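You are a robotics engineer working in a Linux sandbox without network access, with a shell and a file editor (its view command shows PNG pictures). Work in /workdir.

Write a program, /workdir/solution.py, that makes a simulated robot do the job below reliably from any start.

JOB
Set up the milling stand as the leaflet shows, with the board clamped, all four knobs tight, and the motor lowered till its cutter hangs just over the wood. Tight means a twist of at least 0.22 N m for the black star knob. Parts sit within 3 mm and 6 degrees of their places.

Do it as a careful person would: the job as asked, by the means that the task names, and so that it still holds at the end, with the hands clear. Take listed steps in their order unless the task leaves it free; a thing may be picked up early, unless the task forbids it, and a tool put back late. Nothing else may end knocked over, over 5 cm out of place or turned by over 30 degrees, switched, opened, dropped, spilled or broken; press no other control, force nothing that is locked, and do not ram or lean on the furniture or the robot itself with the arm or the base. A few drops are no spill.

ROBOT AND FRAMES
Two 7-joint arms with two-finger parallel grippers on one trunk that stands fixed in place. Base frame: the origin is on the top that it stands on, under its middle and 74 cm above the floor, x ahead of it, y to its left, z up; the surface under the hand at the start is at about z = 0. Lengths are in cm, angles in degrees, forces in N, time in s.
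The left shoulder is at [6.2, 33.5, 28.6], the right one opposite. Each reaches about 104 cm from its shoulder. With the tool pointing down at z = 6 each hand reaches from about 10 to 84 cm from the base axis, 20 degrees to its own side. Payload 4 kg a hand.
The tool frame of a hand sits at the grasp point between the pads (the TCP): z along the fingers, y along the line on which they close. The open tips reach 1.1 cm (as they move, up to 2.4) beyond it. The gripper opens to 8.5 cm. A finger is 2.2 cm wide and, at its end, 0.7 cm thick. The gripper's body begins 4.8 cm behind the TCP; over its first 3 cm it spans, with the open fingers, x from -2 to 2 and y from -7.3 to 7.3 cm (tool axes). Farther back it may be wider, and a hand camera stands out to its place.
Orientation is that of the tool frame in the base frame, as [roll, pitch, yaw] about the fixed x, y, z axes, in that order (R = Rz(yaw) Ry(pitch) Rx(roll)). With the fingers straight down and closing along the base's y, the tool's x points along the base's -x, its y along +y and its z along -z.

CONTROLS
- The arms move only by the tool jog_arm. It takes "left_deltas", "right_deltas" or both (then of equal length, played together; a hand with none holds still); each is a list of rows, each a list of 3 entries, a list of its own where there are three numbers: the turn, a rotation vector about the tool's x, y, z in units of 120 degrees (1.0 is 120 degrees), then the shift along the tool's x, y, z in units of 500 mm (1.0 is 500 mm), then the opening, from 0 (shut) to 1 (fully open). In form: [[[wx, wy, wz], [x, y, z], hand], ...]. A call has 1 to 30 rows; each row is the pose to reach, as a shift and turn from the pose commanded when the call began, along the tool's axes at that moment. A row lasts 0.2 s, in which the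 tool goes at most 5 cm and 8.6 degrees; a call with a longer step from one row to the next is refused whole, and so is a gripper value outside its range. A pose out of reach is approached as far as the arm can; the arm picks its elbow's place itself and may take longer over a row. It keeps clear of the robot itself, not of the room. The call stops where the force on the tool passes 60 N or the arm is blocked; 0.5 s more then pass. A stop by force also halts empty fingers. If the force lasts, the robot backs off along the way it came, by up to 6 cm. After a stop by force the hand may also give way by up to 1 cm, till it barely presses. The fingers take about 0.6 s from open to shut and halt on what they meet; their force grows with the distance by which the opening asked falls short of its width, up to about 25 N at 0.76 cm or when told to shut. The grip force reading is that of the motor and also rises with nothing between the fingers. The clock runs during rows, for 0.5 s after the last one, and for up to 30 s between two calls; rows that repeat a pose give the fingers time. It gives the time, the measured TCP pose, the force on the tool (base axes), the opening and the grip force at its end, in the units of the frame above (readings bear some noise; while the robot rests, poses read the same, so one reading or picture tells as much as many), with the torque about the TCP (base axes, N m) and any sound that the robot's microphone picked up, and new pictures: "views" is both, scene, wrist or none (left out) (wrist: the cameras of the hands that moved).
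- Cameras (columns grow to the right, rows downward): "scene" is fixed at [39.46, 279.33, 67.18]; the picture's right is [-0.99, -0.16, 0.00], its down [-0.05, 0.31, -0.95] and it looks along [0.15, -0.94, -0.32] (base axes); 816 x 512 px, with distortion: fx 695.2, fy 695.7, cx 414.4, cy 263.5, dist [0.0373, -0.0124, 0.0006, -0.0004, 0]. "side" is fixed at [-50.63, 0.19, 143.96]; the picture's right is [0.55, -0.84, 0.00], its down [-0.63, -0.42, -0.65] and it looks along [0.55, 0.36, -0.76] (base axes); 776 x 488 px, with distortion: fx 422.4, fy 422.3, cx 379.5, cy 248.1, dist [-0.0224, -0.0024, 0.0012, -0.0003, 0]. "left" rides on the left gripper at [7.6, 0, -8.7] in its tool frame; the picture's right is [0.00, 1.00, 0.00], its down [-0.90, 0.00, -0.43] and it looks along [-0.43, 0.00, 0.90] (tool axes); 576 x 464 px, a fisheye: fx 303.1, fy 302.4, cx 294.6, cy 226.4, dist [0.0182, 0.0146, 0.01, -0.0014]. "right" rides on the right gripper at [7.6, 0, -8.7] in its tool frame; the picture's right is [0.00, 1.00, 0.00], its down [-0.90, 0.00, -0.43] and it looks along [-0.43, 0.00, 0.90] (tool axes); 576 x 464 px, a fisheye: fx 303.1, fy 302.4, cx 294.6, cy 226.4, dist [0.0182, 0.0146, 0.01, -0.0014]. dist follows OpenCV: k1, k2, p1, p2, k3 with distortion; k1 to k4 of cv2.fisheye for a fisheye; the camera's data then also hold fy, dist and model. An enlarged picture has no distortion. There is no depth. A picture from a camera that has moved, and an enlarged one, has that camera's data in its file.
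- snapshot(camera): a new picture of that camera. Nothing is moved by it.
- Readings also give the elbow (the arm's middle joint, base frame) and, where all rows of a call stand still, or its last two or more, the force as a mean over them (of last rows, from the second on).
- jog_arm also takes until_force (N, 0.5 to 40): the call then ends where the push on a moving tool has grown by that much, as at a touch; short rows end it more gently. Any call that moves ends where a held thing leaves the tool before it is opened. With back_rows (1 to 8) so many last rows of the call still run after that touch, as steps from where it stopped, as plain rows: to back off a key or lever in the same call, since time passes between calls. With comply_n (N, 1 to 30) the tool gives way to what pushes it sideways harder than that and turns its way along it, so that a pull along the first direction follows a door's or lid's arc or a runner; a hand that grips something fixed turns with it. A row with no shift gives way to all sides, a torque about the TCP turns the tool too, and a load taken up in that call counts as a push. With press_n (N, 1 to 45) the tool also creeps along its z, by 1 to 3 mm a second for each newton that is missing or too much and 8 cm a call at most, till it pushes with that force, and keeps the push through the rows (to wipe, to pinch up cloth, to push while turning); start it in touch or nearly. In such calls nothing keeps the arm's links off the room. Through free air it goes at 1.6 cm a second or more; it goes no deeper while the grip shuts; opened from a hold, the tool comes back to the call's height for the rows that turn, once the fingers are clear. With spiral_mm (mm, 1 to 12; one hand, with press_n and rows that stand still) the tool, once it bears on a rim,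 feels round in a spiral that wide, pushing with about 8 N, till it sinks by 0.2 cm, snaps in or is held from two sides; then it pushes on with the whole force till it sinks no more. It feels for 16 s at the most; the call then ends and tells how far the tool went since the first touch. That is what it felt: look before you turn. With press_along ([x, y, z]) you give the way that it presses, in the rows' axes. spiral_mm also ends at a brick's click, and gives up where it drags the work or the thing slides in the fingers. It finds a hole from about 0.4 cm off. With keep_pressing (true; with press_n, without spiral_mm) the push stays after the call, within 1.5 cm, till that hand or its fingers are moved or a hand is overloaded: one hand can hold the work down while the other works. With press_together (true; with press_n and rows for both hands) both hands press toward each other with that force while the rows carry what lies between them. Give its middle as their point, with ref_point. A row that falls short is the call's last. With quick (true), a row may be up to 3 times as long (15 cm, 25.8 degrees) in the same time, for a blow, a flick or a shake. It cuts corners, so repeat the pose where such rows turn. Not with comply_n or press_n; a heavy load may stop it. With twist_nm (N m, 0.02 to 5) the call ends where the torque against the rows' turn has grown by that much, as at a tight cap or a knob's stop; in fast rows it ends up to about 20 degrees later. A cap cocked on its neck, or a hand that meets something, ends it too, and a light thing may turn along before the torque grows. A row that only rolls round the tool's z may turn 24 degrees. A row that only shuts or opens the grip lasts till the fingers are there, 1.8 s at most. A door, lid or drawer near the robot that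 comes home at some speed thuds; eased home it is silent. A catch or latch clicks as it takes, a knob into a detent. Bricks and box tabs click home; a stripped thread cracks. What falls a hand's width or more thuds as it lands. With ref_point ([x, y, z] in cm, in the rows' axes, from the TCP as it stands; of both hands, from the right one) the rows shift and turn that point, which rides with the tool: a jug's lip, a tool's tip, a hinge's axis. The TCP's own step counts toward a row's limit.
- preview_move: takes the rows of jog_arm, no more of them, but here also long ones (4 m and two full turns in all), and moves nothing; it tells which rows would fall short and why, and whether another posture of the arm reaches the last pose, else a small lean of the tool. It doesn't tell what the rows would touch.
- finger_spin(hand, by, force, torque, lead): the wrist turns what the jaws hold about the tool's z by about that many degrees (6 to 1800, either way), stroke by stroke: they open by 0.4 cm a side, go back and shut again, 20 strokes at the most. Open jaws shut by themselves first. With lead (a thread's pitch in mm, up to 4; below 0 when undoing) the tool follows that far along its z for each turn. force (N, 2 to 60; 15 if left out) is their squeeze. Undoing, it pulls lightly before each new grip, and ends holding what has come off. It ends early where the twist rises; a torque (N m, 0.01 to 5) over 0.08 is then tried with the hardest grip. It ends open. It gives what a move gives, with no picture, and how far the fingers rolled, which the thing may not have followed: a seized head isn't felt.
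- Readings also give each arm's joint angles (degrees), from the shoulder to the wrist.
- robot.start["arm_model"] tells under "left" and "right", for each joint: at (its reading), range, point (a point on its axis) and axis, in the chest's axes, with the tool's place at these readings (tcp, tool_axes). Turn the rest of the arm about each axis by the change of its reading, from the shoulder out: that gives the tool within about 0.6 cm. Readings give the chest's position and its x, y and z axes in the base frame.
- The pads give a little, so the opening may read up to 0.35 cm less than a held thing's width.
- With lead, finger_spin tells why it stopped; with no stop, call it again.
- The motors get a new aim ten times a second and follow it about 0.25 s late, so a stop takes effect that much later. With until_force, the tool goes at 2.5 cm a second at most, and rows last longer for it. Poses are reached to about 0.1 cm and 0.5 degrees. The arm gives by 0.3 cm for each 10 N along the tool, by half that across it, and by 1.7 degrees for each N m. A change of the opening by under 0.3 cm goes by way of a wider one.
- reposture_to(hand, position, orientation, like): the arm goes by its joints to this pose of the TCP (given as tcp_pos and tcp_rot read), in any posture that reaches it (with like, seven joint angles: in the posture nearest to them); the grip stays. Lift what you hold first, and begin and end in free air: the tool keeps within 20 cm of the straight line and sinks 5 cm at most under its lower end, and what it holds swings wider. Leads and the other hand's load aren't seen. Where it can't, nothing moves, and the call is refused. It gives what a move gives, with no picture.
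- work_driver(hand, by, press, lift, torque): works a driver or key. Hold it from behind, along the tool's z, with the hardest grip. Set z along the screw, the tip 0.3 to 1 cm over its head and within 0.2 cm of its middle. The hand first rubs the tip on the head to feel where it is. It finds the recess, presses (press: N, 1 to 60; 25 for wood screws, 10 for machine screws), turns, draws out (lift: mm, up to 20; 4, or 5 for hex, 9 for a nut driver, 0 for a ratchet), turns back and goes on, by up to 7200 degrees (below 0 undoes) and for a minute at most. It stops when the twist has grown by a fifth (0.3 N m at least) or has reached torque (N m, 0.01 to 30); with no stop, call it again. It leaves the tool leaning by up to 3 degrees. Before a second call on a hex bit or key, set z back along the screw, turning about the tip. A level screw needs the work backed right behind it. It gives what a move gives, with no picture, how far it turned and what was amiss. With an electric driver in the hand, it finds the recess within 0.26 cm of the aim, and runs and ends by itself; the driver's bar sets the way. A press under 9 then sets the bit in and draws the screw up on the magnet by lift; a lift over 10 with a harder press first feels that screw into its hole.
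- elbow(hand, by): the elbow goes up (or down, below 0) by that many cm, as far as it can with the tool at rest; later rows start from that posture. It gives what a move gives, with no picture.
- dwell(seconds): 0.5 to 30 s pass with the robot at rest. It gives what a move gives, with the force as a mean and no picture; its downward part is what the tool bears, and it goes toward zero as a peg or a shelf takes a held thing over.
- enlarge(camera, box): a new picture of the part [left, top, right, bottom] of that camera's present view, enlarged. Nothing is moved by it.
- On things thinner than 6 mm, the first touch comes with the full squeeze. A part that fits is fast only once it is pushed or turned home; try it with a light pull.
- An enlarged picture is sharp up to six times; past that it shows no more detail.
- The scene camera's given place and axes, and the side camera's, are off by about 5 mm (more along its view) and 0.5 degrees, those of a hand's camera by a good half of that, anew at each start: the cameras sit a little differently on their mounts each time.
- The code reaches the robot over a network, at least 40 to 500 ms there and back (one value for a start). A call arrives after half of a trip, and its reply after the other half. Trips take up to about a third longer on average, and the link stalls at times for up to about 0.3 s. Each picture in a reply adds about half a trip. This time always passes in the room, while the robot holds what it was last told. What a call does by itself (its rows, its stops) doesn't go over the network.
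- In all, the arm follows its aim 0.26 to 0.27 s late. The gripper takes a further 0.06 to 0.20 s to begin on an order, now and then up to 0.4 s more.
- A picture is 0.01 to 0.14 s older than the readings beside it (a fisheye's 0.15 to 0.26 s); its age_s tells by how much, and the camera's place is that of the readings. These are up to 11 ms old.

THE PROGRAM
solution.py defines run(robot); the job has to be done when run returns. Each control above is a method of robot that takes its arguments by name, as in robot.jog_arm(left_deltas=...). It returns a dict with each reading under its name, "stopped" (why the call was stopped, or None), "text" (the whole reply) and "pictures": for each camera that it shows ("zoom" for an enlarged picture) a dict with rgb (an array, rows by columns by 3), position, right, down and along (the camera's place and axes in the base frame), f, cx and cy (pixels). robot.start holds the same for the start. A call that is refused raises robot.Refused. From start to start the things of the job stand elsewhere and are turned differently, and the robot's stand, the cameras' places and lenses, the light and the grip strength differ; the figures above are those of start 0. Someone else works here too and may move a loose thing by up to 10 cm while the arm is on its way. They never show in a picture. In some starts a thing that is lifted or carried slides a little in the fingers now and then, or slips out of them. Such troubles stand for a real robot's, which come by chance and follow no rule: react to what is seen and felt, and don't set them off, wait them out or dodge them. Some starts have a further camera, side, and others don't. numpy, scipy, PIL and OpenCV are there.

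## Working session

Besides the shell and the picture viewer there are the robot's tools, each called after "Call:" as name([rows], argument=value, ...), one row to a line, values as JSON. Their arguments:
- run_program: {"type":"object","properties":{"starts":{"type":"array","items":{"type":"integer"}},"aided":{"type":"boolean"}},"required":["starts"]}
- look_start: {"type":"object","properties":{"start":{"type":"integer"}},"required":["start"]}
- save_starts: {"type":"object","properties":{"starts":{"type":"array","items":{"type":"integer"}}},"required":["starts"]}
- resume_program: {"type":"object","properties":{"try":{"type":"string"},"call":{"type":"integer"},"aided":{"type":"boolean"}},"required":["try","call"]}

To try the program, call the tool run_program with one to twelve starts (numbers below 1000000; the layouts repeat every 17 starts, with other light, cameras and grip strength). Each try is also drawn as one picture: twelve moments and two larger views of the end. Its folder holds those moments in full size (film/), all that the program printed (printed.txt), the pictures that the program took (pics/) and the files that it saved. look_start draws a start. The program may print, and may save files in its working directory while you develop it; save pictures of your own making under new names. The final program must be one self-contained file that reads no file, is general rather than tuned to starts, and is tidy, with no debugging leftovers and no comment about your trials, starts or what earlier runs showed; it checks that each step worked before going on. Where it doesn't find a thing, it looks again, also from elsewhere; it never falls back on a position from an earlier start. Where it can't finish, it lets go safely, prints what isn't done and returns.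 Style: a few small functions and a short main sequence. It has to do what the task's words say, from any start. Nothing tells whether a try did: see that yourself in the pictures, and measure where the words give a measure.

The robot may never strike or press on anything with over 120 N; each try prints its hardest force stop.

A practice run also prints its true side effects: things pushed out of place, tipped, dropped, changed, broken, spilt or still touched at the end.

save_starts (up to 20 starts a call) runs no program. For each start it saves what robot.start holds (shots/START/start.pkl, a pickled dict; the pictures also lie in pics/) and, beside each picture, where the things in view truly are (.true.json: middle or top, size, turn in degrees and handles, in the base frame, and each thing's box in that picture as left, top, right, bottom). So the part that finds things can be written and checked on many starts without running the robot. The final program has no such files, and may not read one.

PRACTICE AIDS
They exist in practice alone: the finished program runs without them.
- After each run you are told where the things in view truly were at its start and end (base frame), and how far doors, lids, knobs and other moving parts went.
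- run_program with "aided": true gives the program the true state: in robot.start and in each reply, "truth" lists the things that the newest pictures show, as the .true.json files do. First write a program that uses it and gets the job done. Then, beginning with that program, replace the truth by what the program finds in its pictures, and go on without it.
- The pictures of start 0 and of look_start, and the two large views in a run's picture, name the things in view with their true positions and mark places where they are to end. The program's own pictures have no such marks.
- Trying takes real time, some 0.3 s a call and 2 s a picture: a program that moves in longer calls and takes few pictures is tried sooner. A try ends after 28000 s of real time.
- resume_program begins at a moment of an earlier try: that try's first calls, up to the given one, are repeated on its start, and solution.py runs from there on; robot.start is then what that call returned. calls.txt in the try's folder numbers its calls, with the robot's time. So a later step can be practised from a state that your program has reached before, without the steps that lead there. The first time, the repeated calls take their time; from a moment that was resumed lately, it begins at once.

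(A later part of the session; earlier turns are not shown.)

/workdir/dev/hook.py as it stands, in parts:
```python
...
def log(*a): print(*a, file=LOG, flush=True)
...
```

Call:
run_program(starts=[1001,1002,1004,1005,1010,1011], aided=true)

```text
start 1001: the program ran to its end; ended at 971 s after 377 calls; force stops 0; side effects: none; picture: runs/019_start1001/film.png
truly, at the start (base frame, cm): orange stop peg middle [41.6, 23.4, 3.1], turned -93.0 degrees; orange stop peg middle [46.2, 23.1, 3.1], turned -93.0 degrees; orange stop peg middle [41.8, 28.0, 3.1], turned -93.0 degrees; orange stop peg middle [46.4, 27.7, 3.1], turned -93.0 degrees; pale packing board middle [34.0, 35.8, 0.9], turned -83.0 degrees; dark hardwood board middle [25.2, 39.9, 1.0], turned -90.0 degrees; black heel post middle [42.1, 32.6, 4.1], turned -93.0 degrees; blue strap clamp middle [53.3, 42.2, 0.6], turned 11.0 degrees; red depth sleeve middle [27.5, -38.9, 3.9], turned -127.0 degrees; black heel post middle [46.7, 32.3, 4.1], turned -93.0 degrees; blue strap clamp middle [41.8, 50.7, 0.6], turned -3.0 degrees; red depth sleeve middle [14.5, -36.6, 3.9], turned -73.0 degrees; motor bridge middle [41.8, -37.9, 0.8], turned -86.0 degrees; milling motor middle [52.0, -29.3, 9.4], turned -78.0 degrees; black star knob middle [13.6, -24.9, 1.2], turned 64.0 degrees; black star knob middle [21.0, -36.2, 1.2], turned 120.0 degrees
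truly, at the end (base frame, cm): orange stop peg middle [41.6, 23.4, 3.1], turned -93.0 degrees; orange stop peg middle [46.2, 23.1, 3.1], turned -93.0 degrees; orange stop peg middle [41.8, 28.0, 3.1], turned -93.0 degrees; orange stop peg middle [46.4, 27.7, 3.1], turned -93.0 degrees; pale packing board middle [34.0, 35.8, 0.9], turned -83.0 degrees; dark hardwood board middle [25.2, 39.9, 1.0], turned -90.0 degrees; black heel post middle [42.1, 32.6, 4.1], turned -93.0 degrees; blue strap clamp middle [53.3, 42.2, 0.6], turned 11.0 degrees; red depth sleeve middle [27.5, -38.9, 3.9], turned -127.0 degrees; black heel post middle [46.7, 32.3, 4.1], turned -93.0 degrees; blue strap clamp middle [41.8, 50.7, 0.6], turned -3.0 degrees; red depth sleeve middle [14.5, -36.6, 3.9], turned -73.0 degrees; motor bridge middle [41.8, -37.9, 0.8], turned -86.0 degrees; milling motor middle [52.0, -29.3, 9.4], turned -78.0 degrees; black star knob middle [39.7, -7.7, 13.4], turned 40.0 degrees; black star knob middle [21.3, 7.7, 13.4], turned 40.0 degrees
star knob: the star knob was DROPPED on purpose
star knob: the star knob was DROPPED on purpose
star knob: something is not where it was
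star knob: something is not where it was
star knob: the star knob was DROPPED on purpose
star knob: the star knob was DROPPED on purpose
wall 1239 cpu 118

start 1002: the program ran to its end; ended at 1067 s after 383 calls; force stops 0; side effects: none; picture: runs/019_start1002/film.png
truly, at the start (base frame, cm): orange stop peg middle [41.8, 47.0, 3.1], turned -89.0 degrees; orange stop peg middle [46.4, 47.0, 3.1], turned -89.0 degrees; orange stop peg middle [41.7, 51.6, 3.1], turned -89.0 degrees; orange stop peg middle [46.3, 51.6, 3.1], turned -89.0 degrees; pale packing board middle [34.2, 54.9, 0.9], turned -93.0 degrees; dark hardwood board middle [18.2, 57.4, 1.0], turned -129.0 degrees; black heel post middle [41.7, 56.2, 4.1], turned -89.0 degrees; blue strap clamp middle [48.9, 62.2, 0.6], turned -6.0 degrees; red depth sleeve middle [29.8, -25.0, 3.9], turned -120.0 degrees; black heel post middle [46.3, 56.2, 4.1], turned -89.0 degrees; blue strap clamp middle [50.6, 70.3, 0.6], turned -16.0 degrees; red depth sleeve middle [25.2, -31.8, 3.9], turned -96.0 degrees; motor bridge middle [39.4, -18.9, 0.8], turned -85.0 degrees; milling motor middle [50.8, -9.1, 9.4], turned -54.0 degrees; black star knob middle [18.1, -6.5, 1.2], turned 70.0 degrees; black star knob middle [11.2, 0.9, 1.2], turned 90.0 degrees
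truly, at the end (base frame, cm): orange stop peg middle [41.8, 47.0, 3.1], turned -89.0 degrees; orange stop peg middle [46.4, 47.0, 3.1], turned -89.0 degrees; orange stop peg middle [41.7, 51.6, 3.1], turned -89.0 degrees; orange stop peg middle [46.3, 51.6, 3.1], turned -89.0 degrees; pale packing board middle [34.2, 54.9, 0.9], turned -93.0 degrees; dark hardwood board middle [18.2, 57.4, 1.0], turned -129.0 degrees; black heel post middle [41.7, 56.2, 4.1], turned -89.0 degrees; blue strap clamp middle [48.9, 62.2, 0.6], turned -6.0 degrees; red depth sleeve middle [29.8, -25.0, 3.9], turned -120.0 degrees; black heel post middle [46.3, 56.2, 4.1], turned -89.0 degrees; blue strap clamp middle [50.6, 70.3, 0.6], turned -16.0 degrees; red depth sleeve middle [25.2, -31.8, 3.9], turned -96.0 degrees; motor bridge middle [39.4, -18.9, 0.8], turned -85.0 degrees; milling motor middle [50.8, -9.1, 9.4], turned -54.0 degrees; black star knob middle [-4.1, 18.1, 1.2], turned 148.0 degrees; black star knob middle [39.7, 12.3, 13.3], turned 40.0 degrees
star knob: the star knob was DROPPED on purpose
star knob: the star knob was DROPPED on purpose
star knob: something is not where it was
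star knob: the star knob was DROPPED on purpose
star knob: the arm was stopped
star knob: the star knob slipped out of the fingers
star knob: the arm was stopped
star knob: there is no free way
star knob: the arm was stopped
star knob: there is no free way
star knob: the arm was stopped
star knob: there is no free way
star knob: the arm was stopped
star knob: there is no free way
star knob: the arm was stopped
star knob: the star knob was DROPPED on purpose
wall 1329 cpu 148

start 1004: the program ran to its end; ended at 1149 s after 461 calls; force stops 0; side effects: none; picture: runs/019_start1004/film.png
truly, at the start (base frame, cm): orange stop peg middle [49.2, 45.4, 3.1], turned -92.0 degrees; orange stop peg middle [53.8, 45.2, 3.1], turned -92.0 degrees; orange stop peg middle [49.3, 50.0, 3.1], turned -92.0 degrees; orange stop peg middle [53.9, 49.8, 3.1], turned -92.0 degrees; pale packing board middle [32.8, 53.2, 0.9], turned -93.0 degrees; dark hardwood board middle [15.4, 55.0, 1.0], turned -108.0 degrees; black heel post middle [49.5, 54.6, 4.1], turned -92.0 degrees; blue strap clamp middle [52.2, 61.8, 0.6], turned -12.0 degrees; red depth sleeve middle [24.1, -21.3, 3.9], turned -119.0 degrees; black heel post middle [54.1, 54.4, 4.1], turned -92.0 degrees; blue strap clamp middle [38.8, 72.3, 0.6], turned 6.0 degrees; red depth sleeve middle [32.5, -21.7, 3.9], turned -75.0 degrees; motor bridge middle [41.9, -19.5, 0.8], turned -90.0 degrees; milling motor middle [54.5, -8.5, 9.4], turned -119.0 degrees; black star knob middle [17.0, -5.6, 1.2], turned 97.0 degrees; black star knob middle [23.9, -8.2, 1.2], turned 90.0 degrees
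truly, at the end (base frame, cm): orange stop peg middle [49.2, 45.4, 3.1], turned -92.0 degrees; orange stop peg middle [53.8, 45.2, 3.1], turned -92.0 degrees; orange stop peg middle [49.3, 50.0, 3.1], turned -92.0 degrees; orange stop peg middle [53.9, 49.8, 3.1], turned -92.0 degrees; pale packing board middle [32.9, 53.2, 0.9], turned -94.0 degrees; dark hardwood board middle [15.4, 55.0, 1.0], turned -108.0 degrees; black heel post middle [49.5, 54.6, 4.1], turned -92.0 degrees; blue strap clamp middle [52.2, 61.8, 0.6], turned -12.0 degrees; red depth sleeve middle [24.1, -21.3, 3.9], turned -119.0 degrees; black heel post middle [54.1, 54.4, 4.1], turned -92.0 degrees; blue strap clamp middle [38.8, 72.3, 0.6], turned 6.0 degrees; red depth sleeve middle [32.5, -21.7, 3.9], turned -75.0 degrees; motor bridge middle [41.9, -19.5, 0.8], turned -90.0 degrees; milling motor middle [54.5, -8.5, 9.4], turned -119.0 degrees; black star knob middle [39.7, 12.3, 13.3], turned 100.0 degrees; black star knob middle [21.3, 27.7, 13.3], turned -20.0 degrees
star knob: the star knob was DROPPED on purpose
star knob: the fingers met something
star knob: the fingers met something
star knob: the fingers met something
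star knob: the fingers met something
star knob: the fingers met something
star knob: the fingers met something
star knob: the fingers met something
star knob: the fingers met something
star knob: the fingers met something
star knob: the fingers met something
star knob: the star knob was DROPPED on purpose
star knob: something is not where it was
star knob: the fingers met something
star knob: the star knob was DROPPED on purpose
star knob: the fingers missed the star knob
star knob: something is not where it was
star knob: there is no free way
star knob: the star knob was DROPPED on purpose
wall 1533 cpu 168

start 1005: the program ran to its end; ended at 1129 s after 410 calls; force stops 0; side effects: none; picture: runs/019_start1005/film.png
truly, at the start (base frame, cm): orange stop peg middle [46.1, 36.6, 3.1], turned -90.0 degrees; orange stop peg middle [50.7, 36.6, 3.1], turned -90.0 degrees; orange stop peg middle [46.1, 41.2, 3.1], turned -90.0 degrees; orange stop peg middle [50.7, 41.2, 3.1], turned -90.0 degrees; pale packing board middle [35.2, 45.8, 0.9], turned -97.0 degrees; dark hardwood board middle [18.6, 45.6, 1.0], turned -81.0 degrees; black heel post middle [46.1, 45.8, 4.1], turned -90.0 degrees; blue strap clamp middle [51.0, 51.8, 0.6], turned -10.0 degrees; red depth sleeve middle [13.0, -25.8, 3.9], turned -111.0 degrees; black heel post middle [50.7, 45.8, 4.1], turned -90.0 degrees; blue strap clamp middle [50.3, 59.3, 0.6], turned -4.0 degrees; red depth sleeve middle [26.0, -31.1, 3.9], turned -52.0 degrees; motor bridge middle [37.8, -28.7, 0.8], turned -91.0 degrees; milling motor middle [47.8, -19.8, 9.4], turned -100.0 degrees; black star knob middle [21.9, -16.7, 1.2], turned 104.0 degrees; black star knob middle [25.7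, -23.8, 1.2], turned 86.0 degrees
truly, at the end (base frame, cm): orange stop peg middle [46.1, 36.6, 3.1], turned -90.0 degrees; orange stop peg middle [50.7, 36.6, 3.1], turned -90.0 degrees; orange stop peg middle [46.1, 41.2, 3.1], turned -90.0 degrees; orange stop peg middle [50.7, 41.2, 3.1], turned -90.0 degrees; pale packing board middle [35.2, 45.8, 0.9], turned -97.0 degrees; dark hardwood board middle [18.6, 45.6, 1.0], turned -81.0 degrees; black heel post middle [46.1, 45.8, 4.1], turned -90.0 degrees; blue strap clamp middle [51.0, 51.8, 0.6], turned -10.0 degrees; red depth sleeve middle [13.0, -25.9, 3.9], turned -111.0 degrees; black heel post middle [50.7, 45.8, 4.1], turned -90.0 degrees; blue strap clamp middle [50.3, 59.3, 0.6], turned -4.0 degrees; red depth sleeve middle [26.0, -31.1, 3.9], turned -52.0 degrees; motor bridge middle [37.8, -28.7, 0.8], turned -91.0 degrees; milling motor middle [47.8, -19.8, 9.4], turned -100.0 degrees; black star knob middle [30.5, -2.2, 8.9], turned 99.0 degrees; black star knob middle [21.3, 17.7, 13.3], turned -80.0 degrees
star knob: the fingers missed the star knob
star knob: something is not where it was
star knob: the star knob was DROPPED on purpose
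star knob: the hand fell short
star knob: the star knob was DROPPED on purpose
star knob: the star knob was DROPPED on purpose
star knob: the star knob was DROPPED on purpose
wall 1463 cpu 117

start 1010: the program ran to its end; ended at 1073 s after 375 calls; force stops 0; side effects: none; picture: runs/019_start1010/film.png
truly, at the start (base frame, cm): orange stop peg middle [49.8, 5.4, 3.1], turned -72.0 degrees; orange stop peg middle [54.2, 6.9, 3.1], turned -72.0 degrees; orange stop peg middle [48.4, 9.8, 3.1], turned -72.0 degrees; orange stop peg middle [52.7, 11.3, 3.1], turned -72.0 degrees; pale packing board middle [34.4, 15.1, 0.9], turned -88.0 degrees; dark hardwood board middle [17.9, 5.9, 1.0], turned -114.0 degrees; black heel post middle [46.9, 14.2, 4.1], turned -72.0 degrees; blue strap clamp middle [43.4, 22.1, 0.6], turned -4.0 degrees; red depth sleeve middle [13.2, -55.1, 3.9], turned -79.0 degrees; black heel post middle [51.3, 15.6, 4.1], turned -72.0 degrees; blue strap clamp middle [48.0, 30.1, 0.6], turned -10.0 degrees; red depth sleeve middle [15.7, -68.3, 3.9], turned -89.0 degrees; motor bridge middle [40.3, -58.5, 0.8], turned -87.0 degrees; milling motor middle [50.5, -47.8, 9.4], turned -97.0 degrees; black star knob middle [13.1, -38.7, 1.2], turned 71.0 degrees; black star knob middle [22.8, -55.2, 1.2], turned 125.0 degrees
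truly, at the end (base frame, cm): orange stop peg middle [49.8, 5.4, 3.1], turned -72.0 degrees; orange stop peg middle [54.2, 6.9, 3.1], turned -72.0 degrees; orange stop peg middle [48.4, 9.8, 3.1], turned -72.0 degrees; orange stop peg middle [52.7, 11.3, 3.1], turned -72.0 degrees; pale packing board middle [34.4, 15.1, 0.9], turned -88.0 degrees; dark hardwood board middle [17.9, 5.9, 1.0], turned -114.0 degrees; black heel post middle [46.9, 14.2, 4.1], turned -72.0 degrees; blue strap clamp middle [43.4, 22.1, 0.6], turned -4.0 degrees; red depth sleeve middle [13.2, -55.1, 3.9], turned -79.0 degrees; black heel post middle [51.3, 15.6, 4.1], turned -72.0 degrees; blue strap clamp middle [48.0, 30.1, 0.6], turned -10.0 degrees; red depth sleeve middle [15.7, -68.3, 3.9], turned -89.0 degrees; motor bridge middle [40.3, -58.5, 0.8], turned -87.0 degrees; milling motor middle [50.5, -47.8, 9.4], turned -97.0 degrees; black star knob middle [39.7, -27.7, 13.3], turned 160.0 degrees; black star knob middle [30.5, -32.2, 8.9], turned -20.0 degrees
star knob: the star knob was DROPPED on purpose
star knob: the hand fell short
star knob: the star knob was DROPPED on purpose
star knob: the star knob was DROPPED on purpose
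star knob: the star knob was DROPPED on purpose
wall 1440 cpu 132

start 1011: the program ran to its end; ended at 1200 s after 425 calls; force stops 0; side effects: none; picture: runs/019_start1011/film.png
truly, at the start (base frame, cm): orange stop peg middle [44.3, 46.0, 3.1], turned -88.0 degrees; orange stop peg middle [48.9, 46.2, 3.1], turned -88.0 degrees; orange stop peg middle [44.2, 50.6, 3.1], turned -88.0 degrees; orange stop peg middle [48.8, 50.8, 3.1], turned -88.0 degrees; pale packing board middle [32.5, 53.0, 0.9], turned -92.0 degrees; dark hardwood board middle [12.0, 51.2, 1.0], turned -80.0 degrees; black heel post middle [44.0, 55.2, 4.1], turned -88.0 degrees; blue strap clamp middle [58.0, 56.7, 0.6], turned -7.0 degrees; red depth sleeve middle [11.1, -9.9, 3.9], turned -86.0 degrees; black heel post middle [48.6, 55.4, 4.1], turned -88.0 degrees; blue strap clamp middle [58.9, 62.2, 0.6], turned 9.0 degrees; red depth sleeve middle [15.2, -29.8, 3.9], turned -83.0 degrees; motor bridge middle [40.3, -17.0, 0.8], turned -91.0 degrees; milling motor middle [50.9, -11.5, 9.4], turned -73.0 degrees; black star knob middle [12.8, -3.8, 1.2], turned 54.0 degrees; black star knob middle [18.5, -15.6, 1.2], turned 59.0 degrees
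truly, at the end (base frame, cm): orange stop peg middle [44.3, 46.0, 3.1], turned -88.0 degrees; orange stop peg middle [48.9, 46.2, 3.1], turned -88.0 degrees; orange stop peg middle [44.2, 50.6, 3.1], turned -88.0 degrees; orange stop peg middle [48.8, 50.8, 3.1], turned -88.0 degrees; pale packing board middle [32.5, 53.0, 0.9], turned -92.0 degrees; dark hardwood board middle [12.0, 51.2, 1.0], turned -80.0 degrees; black heel post middle [44.0, 55.2, 4.1], turned -88.0 degrees; blue strap clamp middle [58.0, 56.7, 0.6], turned -7.0 degrees; red depth sleeve middle [11.1, -9.9, 3.9], turned -86.0 degrees; black heel post middle [48.6, 55.4, 4.1], turned -88.0 degrees; blue strap clamp middle [58.9, 62.2, 0.6], turned 9.0 degrees; red depth sleeve middle [15.2, -29.8, 3.9], turned -83.0 degrees; motor bridge middle [40.3, -17.0, 0.8], turned -91.0 degrees; milling motor middle [50.9, -11.5, 9.4], turned -73.0 degrees; black star knob middle [39.7, 12.3, 13.3], turned 100.0 degrees; black star knob middle [30.5, 7.8, 8.9], turned -20.0 degrees
star knob: the star knob was DROPPED on purpose
star knob: the star knob was DROPPED on purpose
star knob: the star knob was DROPPED on purpose
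star knob: the star knob was DROPPED on purpose
wall 1608 cpu 239
```

```bash
cd /workdir/dev; cat > kb.sh <<'E'
#!/bin/bash
for r in "$@"; do echo "== $r"; awk '/^==== /{k=1} k' $r/log.txt | grep '^# plan\|MISHAP\|^# search' | awk '/^# search/{s=$0; next} {if(s!="")print s; s=""; print}' | sed 's/star knob //; s/ ([0-9.]*s)//; s/^# //; s/!! MISHAP/!!/' | cut -c1-125; done
E
chmod +x kb.sh; ./kb.sh ../runs/019_start1002 ../runs/019_start1004
```

```text
== ../runs/019_start1002
plan left cost 2.4 tilt 0 at [ 28.3 -16.5   3.7] grip [0.  0.  3.7] w 3.45 to seat
!! the was DROPPED on purpose
search 0.72 [37.25, 7.32, 2.81] hd 71.4 lean 58.0 
plan NONE
plan_drag right [38.24, 6.98, 7.9] hd 60.0 lean 180.0 by [ 1.5 -2.6  0. ]
search 0.85 [37.4, 5.76, 3.82] hd 72.3 lean 90.0 
plan left cost 26.1 tilt 30 at [39.9  5.   5.2] grip [0.  1.3 2.6] w 4 to [52.52, -24.05, 0.0] hd 60.0 lean 0.0
plan right cost 2.3 tilt 0 at [ 52.5 -24.1   3.7] grip [0.  0.  3.7] w 3.45 to seat
plan left cost 3.0 tilt 0 at [31.3 -6.3  3.7] grip [0.  0.  3.7] w 3.45 to seat
!! the was DROPPED on purpose
search 0.88 [39.2, 24.63, 2.81] hd 112.2 lean 58.0 
plan left cost 15.9 tilt 34 at [42.  25.1  5.8] grip [1.2 0.  3.9] w 3.45 to [14.67, 72.01, 0.0] hd 60.0 lean 0.0
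plan left cost 3.3 tilt 0 at [14.7 72.   3.7] grip [0.  0.  3.7] w 3.45 to seat
!! something is not where it was
plan left cost 3.4 tilt 0 at [14.6 71.4  2.5] grip [0.  0.  2.5] w 3.45 to seat
plan right cost 21.3 tilt 0 at [18.1 -6.4  2.5] grip [0.  0.  2.5] w 3.45 to seat
!! the was DROPPED on purpose
search 0.86 [12.72, 14.35, 2.45] hd -171.1 lean 180.0 err [0.02, -0.05, 0.03] true yaw 128.0 tilt 180
plan right cost 71.9 tilt 60 at [11.5 14.8  2.2] grip [0.  1.3 0.2] w 4 to [18.55, -8.0, 1.4] hd -60.0 lean 75.0
!! the arm was stopped
!! the slipped out of the fingers
search 0.94 [-4.06, 18.09, 2.45] hd 88.0 lean 180.0 err [0.04, -0.01, 0.03] true yaw 148.0 tilt 180
plan right cost 72.1 tilt 60 at [-5.4 18.1  2.2] grip [0.  1.3 0.2] w 4 to [28.53, -16.01, 1.4] hd 0.0 lean 75.0
!! the arm was stopped
plan right cost 72.5 tilt 60 at [-2.7 18.   2.2] grip [0.  1.3 0.2] w 4 to [28.53, -16.01, 1.4] hd 0.0 lean 75.0
!! there is no free way
plan right cost 78.1 tilt 60 at [-5.4 18.1  2.2] grip [0.  1.3 0.2] w 4 to [28.53, -16.01, 1.4] hd 0.0 lean 75.0
!! the arm was stopped
plan right cost 78.5 tilt 60 at [-2.7 18.   2.2] grip [0.  1.3 0.2] w 4 to [28.53, -16.01, 1.4] hd 0.0 lean 75.0
!! there is no free way
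plan right cost 84.1 tilt 60 at [-5.4 18.1  2.2] grip [0.  1.3 0.2] w 4 to [28.53, -16.01, 1.4] hd 0.0 lean 75.0
!! the arm was stopped
plan right cost 84.5 tilt 60 at [-2.7 18.   2.2] grip [0.  1.3 0.2] w 4 to [28.53, -16.01, 1.4] hd 0.0 lean 75.0
!! there is no free way
plan right cost 90.1 tilt 60 at [-5.4 18.1  2.2] grip [0.  1.3 0.2] w 4 to [28.53, -16.01, 1.4] hd 0.0 lean 75.0
!! the arm was stopped
plan right cost 90.5 tilt 60 at [-2.7 18.   2.2] grip [-0.  -1.3  0.2] w 4 to [28.53, -16.01, 1.4] hd 180.0 lean 75.0
!! there is no free way
plan right cost 96.1 tilt 60 at [-5.4 18.1  2.2] grip [0.  1.3 0.2] w 4 to [28.53, -16.01, 1.4] hd 0.0 lean 75.0
!! the arm was stopped
!! the cannot be put in
!! gave up: STEP FAILED HERE
plan right cost 4.6 tilt 0 at [11.2  0.8  4.1] grip [0.  0.  4.1] w 3.45 to seat
!! the was DROPPED on purpose
search 0.97 [13.47, -0.32, 2.45] hd 141.8 lean 180.0 err [0.07, -0.02, 0.03] true yaw -96.0 tilt 180
plan right cost 54.4 tilt 0 at [13.5 -0.3  2.7] grip [ 0.   0.  -0.2] w 3.45 to [52.52, -24.05, 2.45] hd -180.0 lean 180.0
plan right cost 51.6 tilt 60 at [ 52.5 -25.4   2.2] grip [0.  1.3 0.2] w 4 to [14.55, -7.99, 1.4] hd -60.0 lean 75.0
search 0.82 [15.0, -7.61, 0.81] hd -60.6 lean 58.0 err [-0.01, -0.02, 0.05] true yaw 120.0 tilt 55
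plan left cost 19.0 tilt 28 at [13.2 -8.6  3.2] grip [-0.  1.  3.] w 4 to [52.52, -24.05, 0.0] hd 60.0 lean 0.0
plan right cost 2.5 tilt 0 at [ 52.5 -24.1   2.5] grip [0.  0.  2.5] w 3.45 to seat
== ../runs/019_start1004
plan right cost 2.4 tilt 0 at [31.4 -4.4  3.7] grip [0.  0.  3.7] w 3.45 to seat
!! the was DROPPED on purpose
search 1.17 [35.8, 4.36, 4.45] hd 46.2 lean 180.0 
plan right cost 53.7 tilt 60 at [34.5  4.   4.2] grip [0.  1.3 0.2] w 4 to [32.37, -31.96, 1.4] hd 180.0 lean 75.0
!! the fingers met something
plan right cost 58.7 tilt 60 at [34.6  3.9  4.2] grip [0.  1.3 0.2] w 4 to [32.37, -31.96, 1.4] hd 180.0 lean 75.0
!! the fingers met something
plan right cost 64.7 tilt 60 at [34.6  4.   4.2] grip [0.  1.3 0.2] w 4 to [32.37, -31.96, 1.4] hd 180.0 lean 75.0
!! the fingers met something
plan right cost 70.7 tilt 60 at [34.6  4.   4.2] grip [0.  1.3 0.2] w 4 to [32.37, -31.96, 1.4] hd 180.0 lean 75.0
!! the fingers met something
plan right cost 70.8 tilt 60 at [34.9  5.3  4.2] grip [0.  1.3 0.2] w 4 to [32.37, -31.96, 1.4] hd 180.0 lean 75.0
!! the fingers met something
plan right cost 76.8 tilt 60 at [34.8  5.3  4.2] grip [0.  1.3 0.2] w 4 to [32.37, -31.96, 1.4] hd 180.0 lean 75.0
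!! the fingers met something
plan right cost 77.7 tilt 60 at [34.5  3.9  4.2] grip [-0.  -1.3  0.2] w 4 to [32.37, -31.96, 1.4] hd -0.0 lean 75.0
!! the fingers met something
plan right cost 82.7 tilt 60 at [34.6  3.9  4.2] grip [-0.  -1.3  0.2] w 4 to [32.37, -31.96, 1.4] hd -0.0 lean 75.0
!! the fingers met something
plan right cost 82.8 tilt 60 at [34.9  5.2  4.2] grip [0.  1.3 0.2] w 4 to [32.37, -31.96, 1.4] hd 180.0 lean 75.0
!! the fingers met something
plan right cost 88.8 tilt 60 at [34.8  5.2  4.2] grip [0.  1.3 0.2] w 4 to [32.37, -31.96, 1.4] hd 180.0 lean 75.0
!! the fingers met something
plan left cost 57.6 tilt 60 at [35.4  3.   4.2] grip [0.  1.3 0.2] w 4 to [54.61, 71.99, 1.4] hd 60.0 lean 75.0
!! the cannot be put in
!! gave up: STEP FAILED HERE
plan left cost 3.1 tilt 0 at [ 34.2 -10.9   3.7] grip [0.  0.  3.7] w 3.45 to seat
!! the was DROPPED on purpose
search 0.71 [29.44, 41.73, 2.93] hd -57.9 lean 140.2 
plan right cost 44.7 tilt 20 at [29.3 40.3  3.4] grip [0.  1.3 0.6] w 4 to [32.42, -11.96, 1.4] hd 0.0 lean 75.0
search 0.55 [32.47, -12.31, 1.82] hd -0.8 lean 90.0 
plan left cost 27.4 tilt 30 at [ 32.4 -14.6   3.5] grip [0.  1.7 2.3] w 4 to [54.61, 71.99, 0.0] hd 120.0 lean 0.0
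plan left cost 3.4 tilt 0 at [54.6 72.   3.7] grip [0.  0.  3.7] w 3.45 to seat
!! something is not where it was
plan left cost 3.5 tilt 0 at [55.5 72.5  3.7] grip [0.  0.  3.7] w 3.45 to seat
!! the fingers met something
plan left cost 3.5 tilt 0 at [55.5 72.5  2.5] grip [0.  0.  2.5] w 3.45 to seat
plan right cost 21.2 tilt 0 at [23.9 -8.1  2.5] grip [0.  0.  2.5] w 3.45 to seat
!! the was DROPPED on purpose
search 0.92 [31.06, 27.76, 4.45] hd -111.3 lean 180.0 err [0.06, -0.04, 0.02] true yaw -52.0 tilt 180
plan right cost 70.1 tilt 60 at [31.3 26.4  4.2] grip [0.  1.3 0.2] w 4 to [28.43, -7.95, 1.4] hd -60.0 lean 75.0
search 0.78 [28.91, -7.73, 0.81] hd -60.0 lean 58.0 err [0.11, -0.05, 0.05] true yaw -15.0 tilt 54
plan left cost 37.4 tilt 28 at [27.1 -8.8  3.2] grip [-0.  1.  3.] w 4 to [54.39, -24.01, 0.0] hd 60.0 lean 0.0
plan right cost 20.8 tilt 0 at [ 54.4 -24.    2.5] grip [0.  0.  2.5] w 3.45 to seat
!! the fingers missed the star knob
plan right cost 20.9 tilt 0 at [ 54.3 -24.    2.5] grip [0.  0.  2.5] w 3.45 to seat
!! something is not where it was
search 0.72 [60.2, -29.37, -0.0] hd -119.5 lean 0.0 err [0.1, -0.07, 0.03] true yaw 119.0 tilt 0
plan right cost 20.8 tilt 0 at [ 60.2 -29.4   2.5] grip [0.  0.  2.5] w 3.45 to seat
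!! there is no free way
plan right cost 20.9 tilt 0 at [ 60.2 -29.4   2.5] grip [0.  0.  2.5] w 3.45 to seat
plan left cost 2.4 tilt 0 at [16.9 -5.6  3.7] grip [0.  0.  3.7] w 3.45 to seat
!! the was DROPPED on purpose
search 0.57 [33.09, -7.6, 1.82] hd 148.7 lean 90.0 err [0.02, 0.05, 0.12] true yaw 150.0 tilt 90
plan left cost 26.9 tilt 45 at [34.5 -5.3  3.2] grip [-0.  -1.4  2.7] w 4 to [14.43, -7.92, 0.0] hd 60.0 lean 0.0
plan left cost 2.4 tilt 0 at [14.4 -7.9  3.7] grip [0.  0.  3.7] w 3.45 to seat
```

```bash
cd /workdir/dev && ./kb.sh ../runs/019_start1001 ../runs/019_start1005 ../runs/019_start1010 ../runs/019_start1011 | grep -v 'tilt 0 .*to seat\|DROPPED' | cut -c1-100
```

```text
== ../runs/019_start1001
search 0.80 [36.1, -22.49, -0.0] hd 24.6 lean 0.0 
search 1.00 [36.26, -7.63, 4.45] hd -63.2 lean 180.0 
plan right cost 55.3 tilt 0 at [36.3 -7.6  4.7] grip [ 0.   0.  -0.2] w 3.45 to [54.41, -42.05, 2.45
!! something is not where it was
search 1.21 [36.35, -7.56, 4.45] hd -123.2 lean 180.0 
plan left cost 55.4 tilt 0 at [36.3 -7.6  4.7] grip [ 0.   0.  -0.2] w 3.45 to [30.42, -28.02, 2.45]
!! something is not where it was
search 0.95 [36.27, -7.64, 4.45] hd -62.8 lean 180.0 
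plan left cost 56.5 tilt 0 at [36.3 -7.6  4.7] grip [ 0.   0.  -0.3] w 3.45 to [28.42, -28.02, 2.45]
plan left cost 52.4 tilt 60 at [ 27.3 -27.3   2.2] grip [0.  1.3 0.2] w 4 to [54.52, 51.95, 1.4] hd 
search 0.82 [54.57, 52.29, 0.81] hd -0.0 lean 58.0 
plan left cost 20.8 tilt 28 at [54.6 50.2  3.2] grip [-0.  1.  3.] w 4 to [28.42, -28.02, 0.0] hd -6
plan left cost 6.7 tilt 15 at [ 21.3 -35.7   3.3] grip [0.5 0.  3.3] w 3.45 to [24.42, -28.02, 0.0] 
search 0.64 [21.95, -32.94, 1.82] hd -101.2 lean 90.0 err [0.05, 0.0, 0.12] true yaw 79.0 tilt 90
plan right cost 43.7 tilt 30 at [ 21.1 -32.8   2.7] grip [0.  0.9 0.8] w 4 to [26.4, -50.02, 1.4] hd
search 0.84 [26.4, -50.47, 0.81] hd -179.8 lean 58.0 err [-0.0, 0.07, 0.05] true yaw 45.0 tilt 54
plan left cost 21.0 tilt 28 at [ 26.4 -48.5   3.5] grip [-0.   1.2  3.1] w 4 to [24.42, -28.02, 0.0]
plan right cost 10.4 tilt 30 at [ 13.9 -24.2   2.8] grip [0.8 0.  2.8] w 3.45 to [54.41, -42.05, 0.0
search 0.79 [35.68, -26.97, 0.81] hd 146.0 lean 58.0 err [-0.04, -0.01, 0.05] true yaw 146.0 tilt 55
plan right cost 25.9 tilt 13 at [ 36.3 -26.    3.7] grip [0.  1.9 2.5] w 4 to [54.41, -42.05, 0.0] h
== ../runs/019_start1005
!! the fingers missed the star knob
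!! something is not where it was
search 0.68 [14.3, -11.69, 0.0] hd -77.2 lean 0.0 err [0.0, 0.01, 0.03] true yaw 103.0 tilt 0
search 0.86 [14.88, -23.07, 2.45] hd -98.3 lean 180.0 err [-0.02, -0.07, 0.03] true yaw -158.0 tilt 
plan left cost 58.3 tilt 15 at [ 15.3 -22.9   2.7] grip [ 0.4  0.  -0.2] w 3.45 to [26.39, 62.0, 2.4
plan right cost 52.7 tilt 60 at [26.4 60.7  2.2] grip [0.  1.3 0.2] w 4 to [20.47, -40.0, 1.4] hd 18
!! the hand fell short
plan right cost 58.7 tilt 60 at [26.4 60.8  2.2] grip [0.  1.3 0.2] w 4 to [20.47, -40.0, 1.4] hd 18
search 0.72 [20.56, -40.5, 0.81] hd -179.8 lean 58.0 err [0.06, -0.06, 0.05] true yaw -45.0 tilt 54
plan left cost 18.5 tilt 28 at [ 20.6 -38.4   3.2] grip [-0.  1.  3.] w 4 to [14.43, 13.99, 0.0] hd 
search 0.99 [29.42, 18.18, 2.0] hd -7.3 lean 0.0 
search 0.80 [27.58, -21.01, 0.81] hd -38.9 lean 58.0 err [0.02, 0.08, 0.05] true yaw 6.0 tilt 54
plan left cost 21.3 tilt 13 at [ 26.6 -22.2   3.4] grip [0.  1.4 2.7] w 4 to [28.45, -20.0, 0.0] hd 
plan left cost 6.0 tilt 15 at [ 19.2 -23.4   3.3] grip [0.5 0.  3.3] w 3.45 to [26.45, -18.0, 0.0] h
search 0.85 [27.73, -14.0, 2.45] hd 32.4 lean 180.0 
plan right cost 54.2 tilt 0 at [ 27.7 -14.    2.7] grip [ 0.   0.  -0.2] w 3.45 to [54.47, -33.98, 2
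plan right cost 50.9 tilt 60 at [ 53.3 -34.6   2.2] grip [0.  1.3 0.2] w 4 to [20.47, -40.0, 1.4] hd
search 0.71 [20.55, -40.31, 0.81] hd -178.9 lean 58.0 
plan left cost 18.6 tilt 28 at [ 20.5 -38.1   3.1] grip [-0.  -0.8  3.1] w 4 to [26.39, 62.0, 0.0] h
== ../runs/019_start1010
search 0.61 [26.83, -47.39, 1.82] hd 159.3 lean 90.0 err [-0.03, 0.05, 0.12] true yaw 160.0 tilt 90
plan NONE
plan_drag right [27.27, -46.25, 6.03] hd -30.0 lean 180.0 by [-1.5 -2.6  0. ]
search 0.79 [26.56, -48.18, 0.81] hd 159.9 lean 58.0 err [0.01, -0.0, 0.05] true yaw 113.0 tilt 54
plan right cost 47.2 tilt 47 at [ 26.6 -48.1   3.1] grip [0.  1.9 1.3] w 4 to [24.46, -56.04, 1.4] h
search 0.75 [24.35, -56.57, 0.81] hd -179.6 lean 58.0 err [-0.05, -0.03, 0.05] true yaw 135.0 tilt 5
plan left cost 20.9 tilt 43 at [ 24.3 -54.    2.9] grip [-0.   0.4  3.3] w 4 to [42.53, 3.94, 0.0] h
!! the hand fell short
plan right cost 17.2 tilt 27 at [ 25.2 -54.4   4. ] grip [-1.7  0.   3.5] w 3.45 to [26.44, -68.04, 
search 0.82 [39.81, -10.51, 3.82] hd -161.3 lean 90.0 
plan right cost 25.0 tilt 45 at [38.9 -7.9  5.2] grip [0.  1.4 2.7] w 4 to [54.45, -62.08, 0.0] hd 6
plan right cost 6.8 tilt 15 at [ 23.4 -43.9   3.6] grip [0.6 0.  3.6] w 3.45 to [42.53, 3.94, 0.0] h
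search 1.03 [36.47, -50.49, 2.45] hd -26.7 lean 180.0 
plan right cost 67.3 tilt 0 at [ 36.5 -50.5   2.5] grip [-0.   0.  -0.1] w 4 to [26.44, -72.04, 2.45
plan right cost 52.2 tilt 60 at [ 25.3 -72.7   2.2] grip [0.  1.3 0.2] w 4 to [26.44, -72.04, 1.4] h
search 0.80 [26.03, -72.23, 0.81] hd 121.1 lean 58.0 
plan right cost 19.3 tilt 28 at [ 27.8 -71.2   3.2] grip [-0.  1.  3.] w 4 to [52.45, -62.07, 0.0] h
plan right cost 10.7 tilt 30 at [ 13.6 -39.5   3.1] grip [1.  0.  3.1] w 3.45 to [26.44, -72.04, 0.0
search 0.81 [22.24, -53.84, 0.81] hd -50.5 lean 58.0 err [0.04, -0.0, 0.05] true yaw 176.0 tilt 54
plan right cost 19.3 tilt 28 at [ 20.8 -55.    2.9] grip [-0.   0.8  2.7] w 4 to [54.45, -62.08, 0.0
== ../runs/019_start1011
search 0.74 [37.07, -1.16, 2.34] hd 176.8 lean 178.5 err [-0.03, -0.02, -0.08] true yaw 116.0 tilt 1
plan left cost 62.5 tilt 2 at [37.1 -1.2  2.4] grip [-0.   0.  -0.1] w 4 to [28.69, -27.98, 2.45] hd
plan left cost 50.4 tilt 60 at [ 28.7 -26.6   2.2] grip [0.  1.3 0.2] w 4 to [20.27, 67.99, 1.4] hd 
!! the arm was stopped
!! the arm was stopped
search 0.38 [20.89, 67.72, -0.18] hd 4.4 lean 29.1 err [0.49, -0.3, -0.51] true yaw 105.0 tilt 54
!! the arm was stopped
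!! the arm was stopped
!! the arm was stopped
search 0.38 [20.89, 67.72, -0.18] hd 4.4 lean 29.1 err [0.49, -0.3, -0.51] true yaw 105.0 tilt 54
!! the arm was stopped
search 0.38 [20.89, 67.72, -0.18] hd 4.4 lean 29.1 err [0.49, -0.3, -0.51] true yaw 105.0 tilt 54
!! the arm was stopped
!! the arm was stopped
!! the arm was stopped
search 0.38 [20.89, 67.72, -0.18] hd 4.4 lean 29.1 err [0.49, -0.3, -0.51] true yaw 105.0 tilt 54
!! the arm was stopped
search 0.38 [20.89, 67.72, -0.18] hd 4.4 lean 29.1 err [0.49, -0.3, -0.51] true yaw 105.0 tilt 54
!! the arm was stopped
!! the arm was stopped
!! the arm was stopped
search 0.38 [20.89, 67.72, -0.18] hd 4.4 lean 29.1 err [0.49, -0.3, -0.51] true yaw 105.0 tilt 54
!! the arm was stopped
search 0.38 [20.89, 67.72, -0.18] hd 4.4 lean 29.1 err [0.49, -0.3, -0.51] true yaw 105.0 tilt 54
!! the arm was stopped
!! the arm was stopped
!! the arm was stopped
search 0.38 [20.89, 67.72, -0.18] hd 4.4 lean 29.1 err [0.49, -0.3, -0.51] true yaw 105.0 tilt 54
!! the arm was stopped
search 0.38 [20.89, 67.72, -0.18] hd 4.4 lean 29.1 err [0.49, -0.3, -0.51] true yaw 105.0 tilt 54
!! the arm was stopped
!! the arm was stopped
!! the arm was stopped
search 0.38 [20.89, 67.72, -0.18] hd 4.4 lean 29.1 err [0.49, -0.3, -0.51] true yaw 105.0 tilt 54
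!! the arm was stopped
search 0.38 [20.89, 67.72, -0.18] hd 4.4 lean 29.1 err [0.49, -0.3, -0.51] true yaw 105.0 tilt 54
!! the arm was stopped
!! the arm was stopped
!! the arm was stopped
search 0.38 [20.89, 67.72, -0.18] hd 4.4 lean 29.1 err [0.49, -0.3, -0.51] true yaw 105.0 tilt 54
!! the arm was stopped
search 0.38 [20.89, 67.72, -0.18] hd 4.4 lean 29.1 err [0.49, -0.3, -0.51] true yaw 105.0 tilt 54
!! the arm was stopped
!! the arm was stopped
!! the arm was stopped
search 0.38 [20.89, 67.72, -0.18] hd 4.4 lean 29.1 err [0.49, -0.3, -0.51] true yaw 105.0 tilt 54
!! the arm was stopped
search 0.38 [20.89, 67.72, -0.18] hd 4.4 lean 29.1 err [0.49, -0.3, -0.51] true yaw 105.0 tilt 54
!! the arm was stopped
!! the arm was stopped
!! the arm was stopped
search 0.38 [20.89, 67.72, -0.18] hd 4.4 lean 29.1 err [0.49, -0.3, -0.51] true yaw 105.0 tilt 54
!! the arm was stopped
search 0.38 [20.89, 67.72, -0.18] hd 4.4 lean 29.1 err [0.49, -0.3, -0.51] true yaw 105.0 tilt 54
!! the arm was stopped
!! the arm was stopped
!! the arm was stopped
search 0.38 [20.89, 67.72, -0.18] hd 4.4 lean 29.1 err [0.49, -0.3, -0.51] true yaw 105.0 tilt 54
!! the arm was stopped
search 0.38 [20.89, 67.72, -0.18] hd 4.4 lean 29.1 err [0.49, -0.3, -0.51] true yaw 105.0 tilt 54
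!! the arm was stopped
!! the arm was stopped
!! the arm was stopped
search 0.38 [20.89, 67.72, -0.18] hd 4.4 lean 29.1 err [0.49, -0.3, -0.51] true yaw 105.0 tilt 54
!! the arm was stopped
search 0.38 [20.89, 67.72, -0.18] hd 4.4 lean 29.1 err [0.49, -0.3, -0.51] true yaw 105.0 tilt 54
!! the arm was stopped
!! the arm was stopped
!! the arm was stopped
search 0.38 [20.89, 67.72, -0.18] hd 4.4 lean 29.1 err [0.49, -0.3, -0.51] true yaw 105.0 tilt 54
!! the arm was stopped
search 0.38 [20.89, 67.72, -0.18] hd 4.4 lean 29.1 err [0.49, -0.3, -0.51] true yaw 105.0 tilt 54
!! the arm was stopped
!! the arm was stopped
!! the arm was stopped
search 0.77 [19.92, 68.23, 0.81] hd 59.2 lean 58.0 err [-0.09, -0.0, 0.05] true yaw 105.0 tilt 54
plan left cost 19.4 tilt 28 at [21.7 67.2  2.7] grip [-0.   0.5  2.7] w 4 to [54.68, -23.86, 0.0] hd
search 1.14 [22.4, 30.66, 4.45] hd -144.5 lean 180.0 
plan right cost 50.6 tilt 60 at [21.8 29.4  4.2] grip [0.  1.3 0.2] w 4 to [28.62, -11.98, 1.4] hd 0
search 0.79 [28.76, -11.49, 0.81] hd -1.2 lean 58.0 
plan left cost 20.5 tilt 28 at [ 28.7 -13.4   2.9] grip [-0.   0.8  2.7] w 4 to [18.66, -20.02, 0.0]
search 0.66 [11.4, 16.19, 0.81] hd 93.3 lean 58.0 
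plan right cost 38.1 tilt 28 at [13.5 16.3  3.2] grip [-0.  1.  3.] w 4 to [28.61, -7.98, 0.0] hd -6
search 0.49 [18.7, -8.16, 1.6] hd -65.5 lean 87.5 err [0.04, -0.03, -0.04] true yaw -71.0 tilt 90
plan right cost 24.7 tilt 43 at [21.2 -7.1  3.1] grip [0.  1.4 2.7] w 4 to [54.68, -23.86, 0.0] hd 1
```

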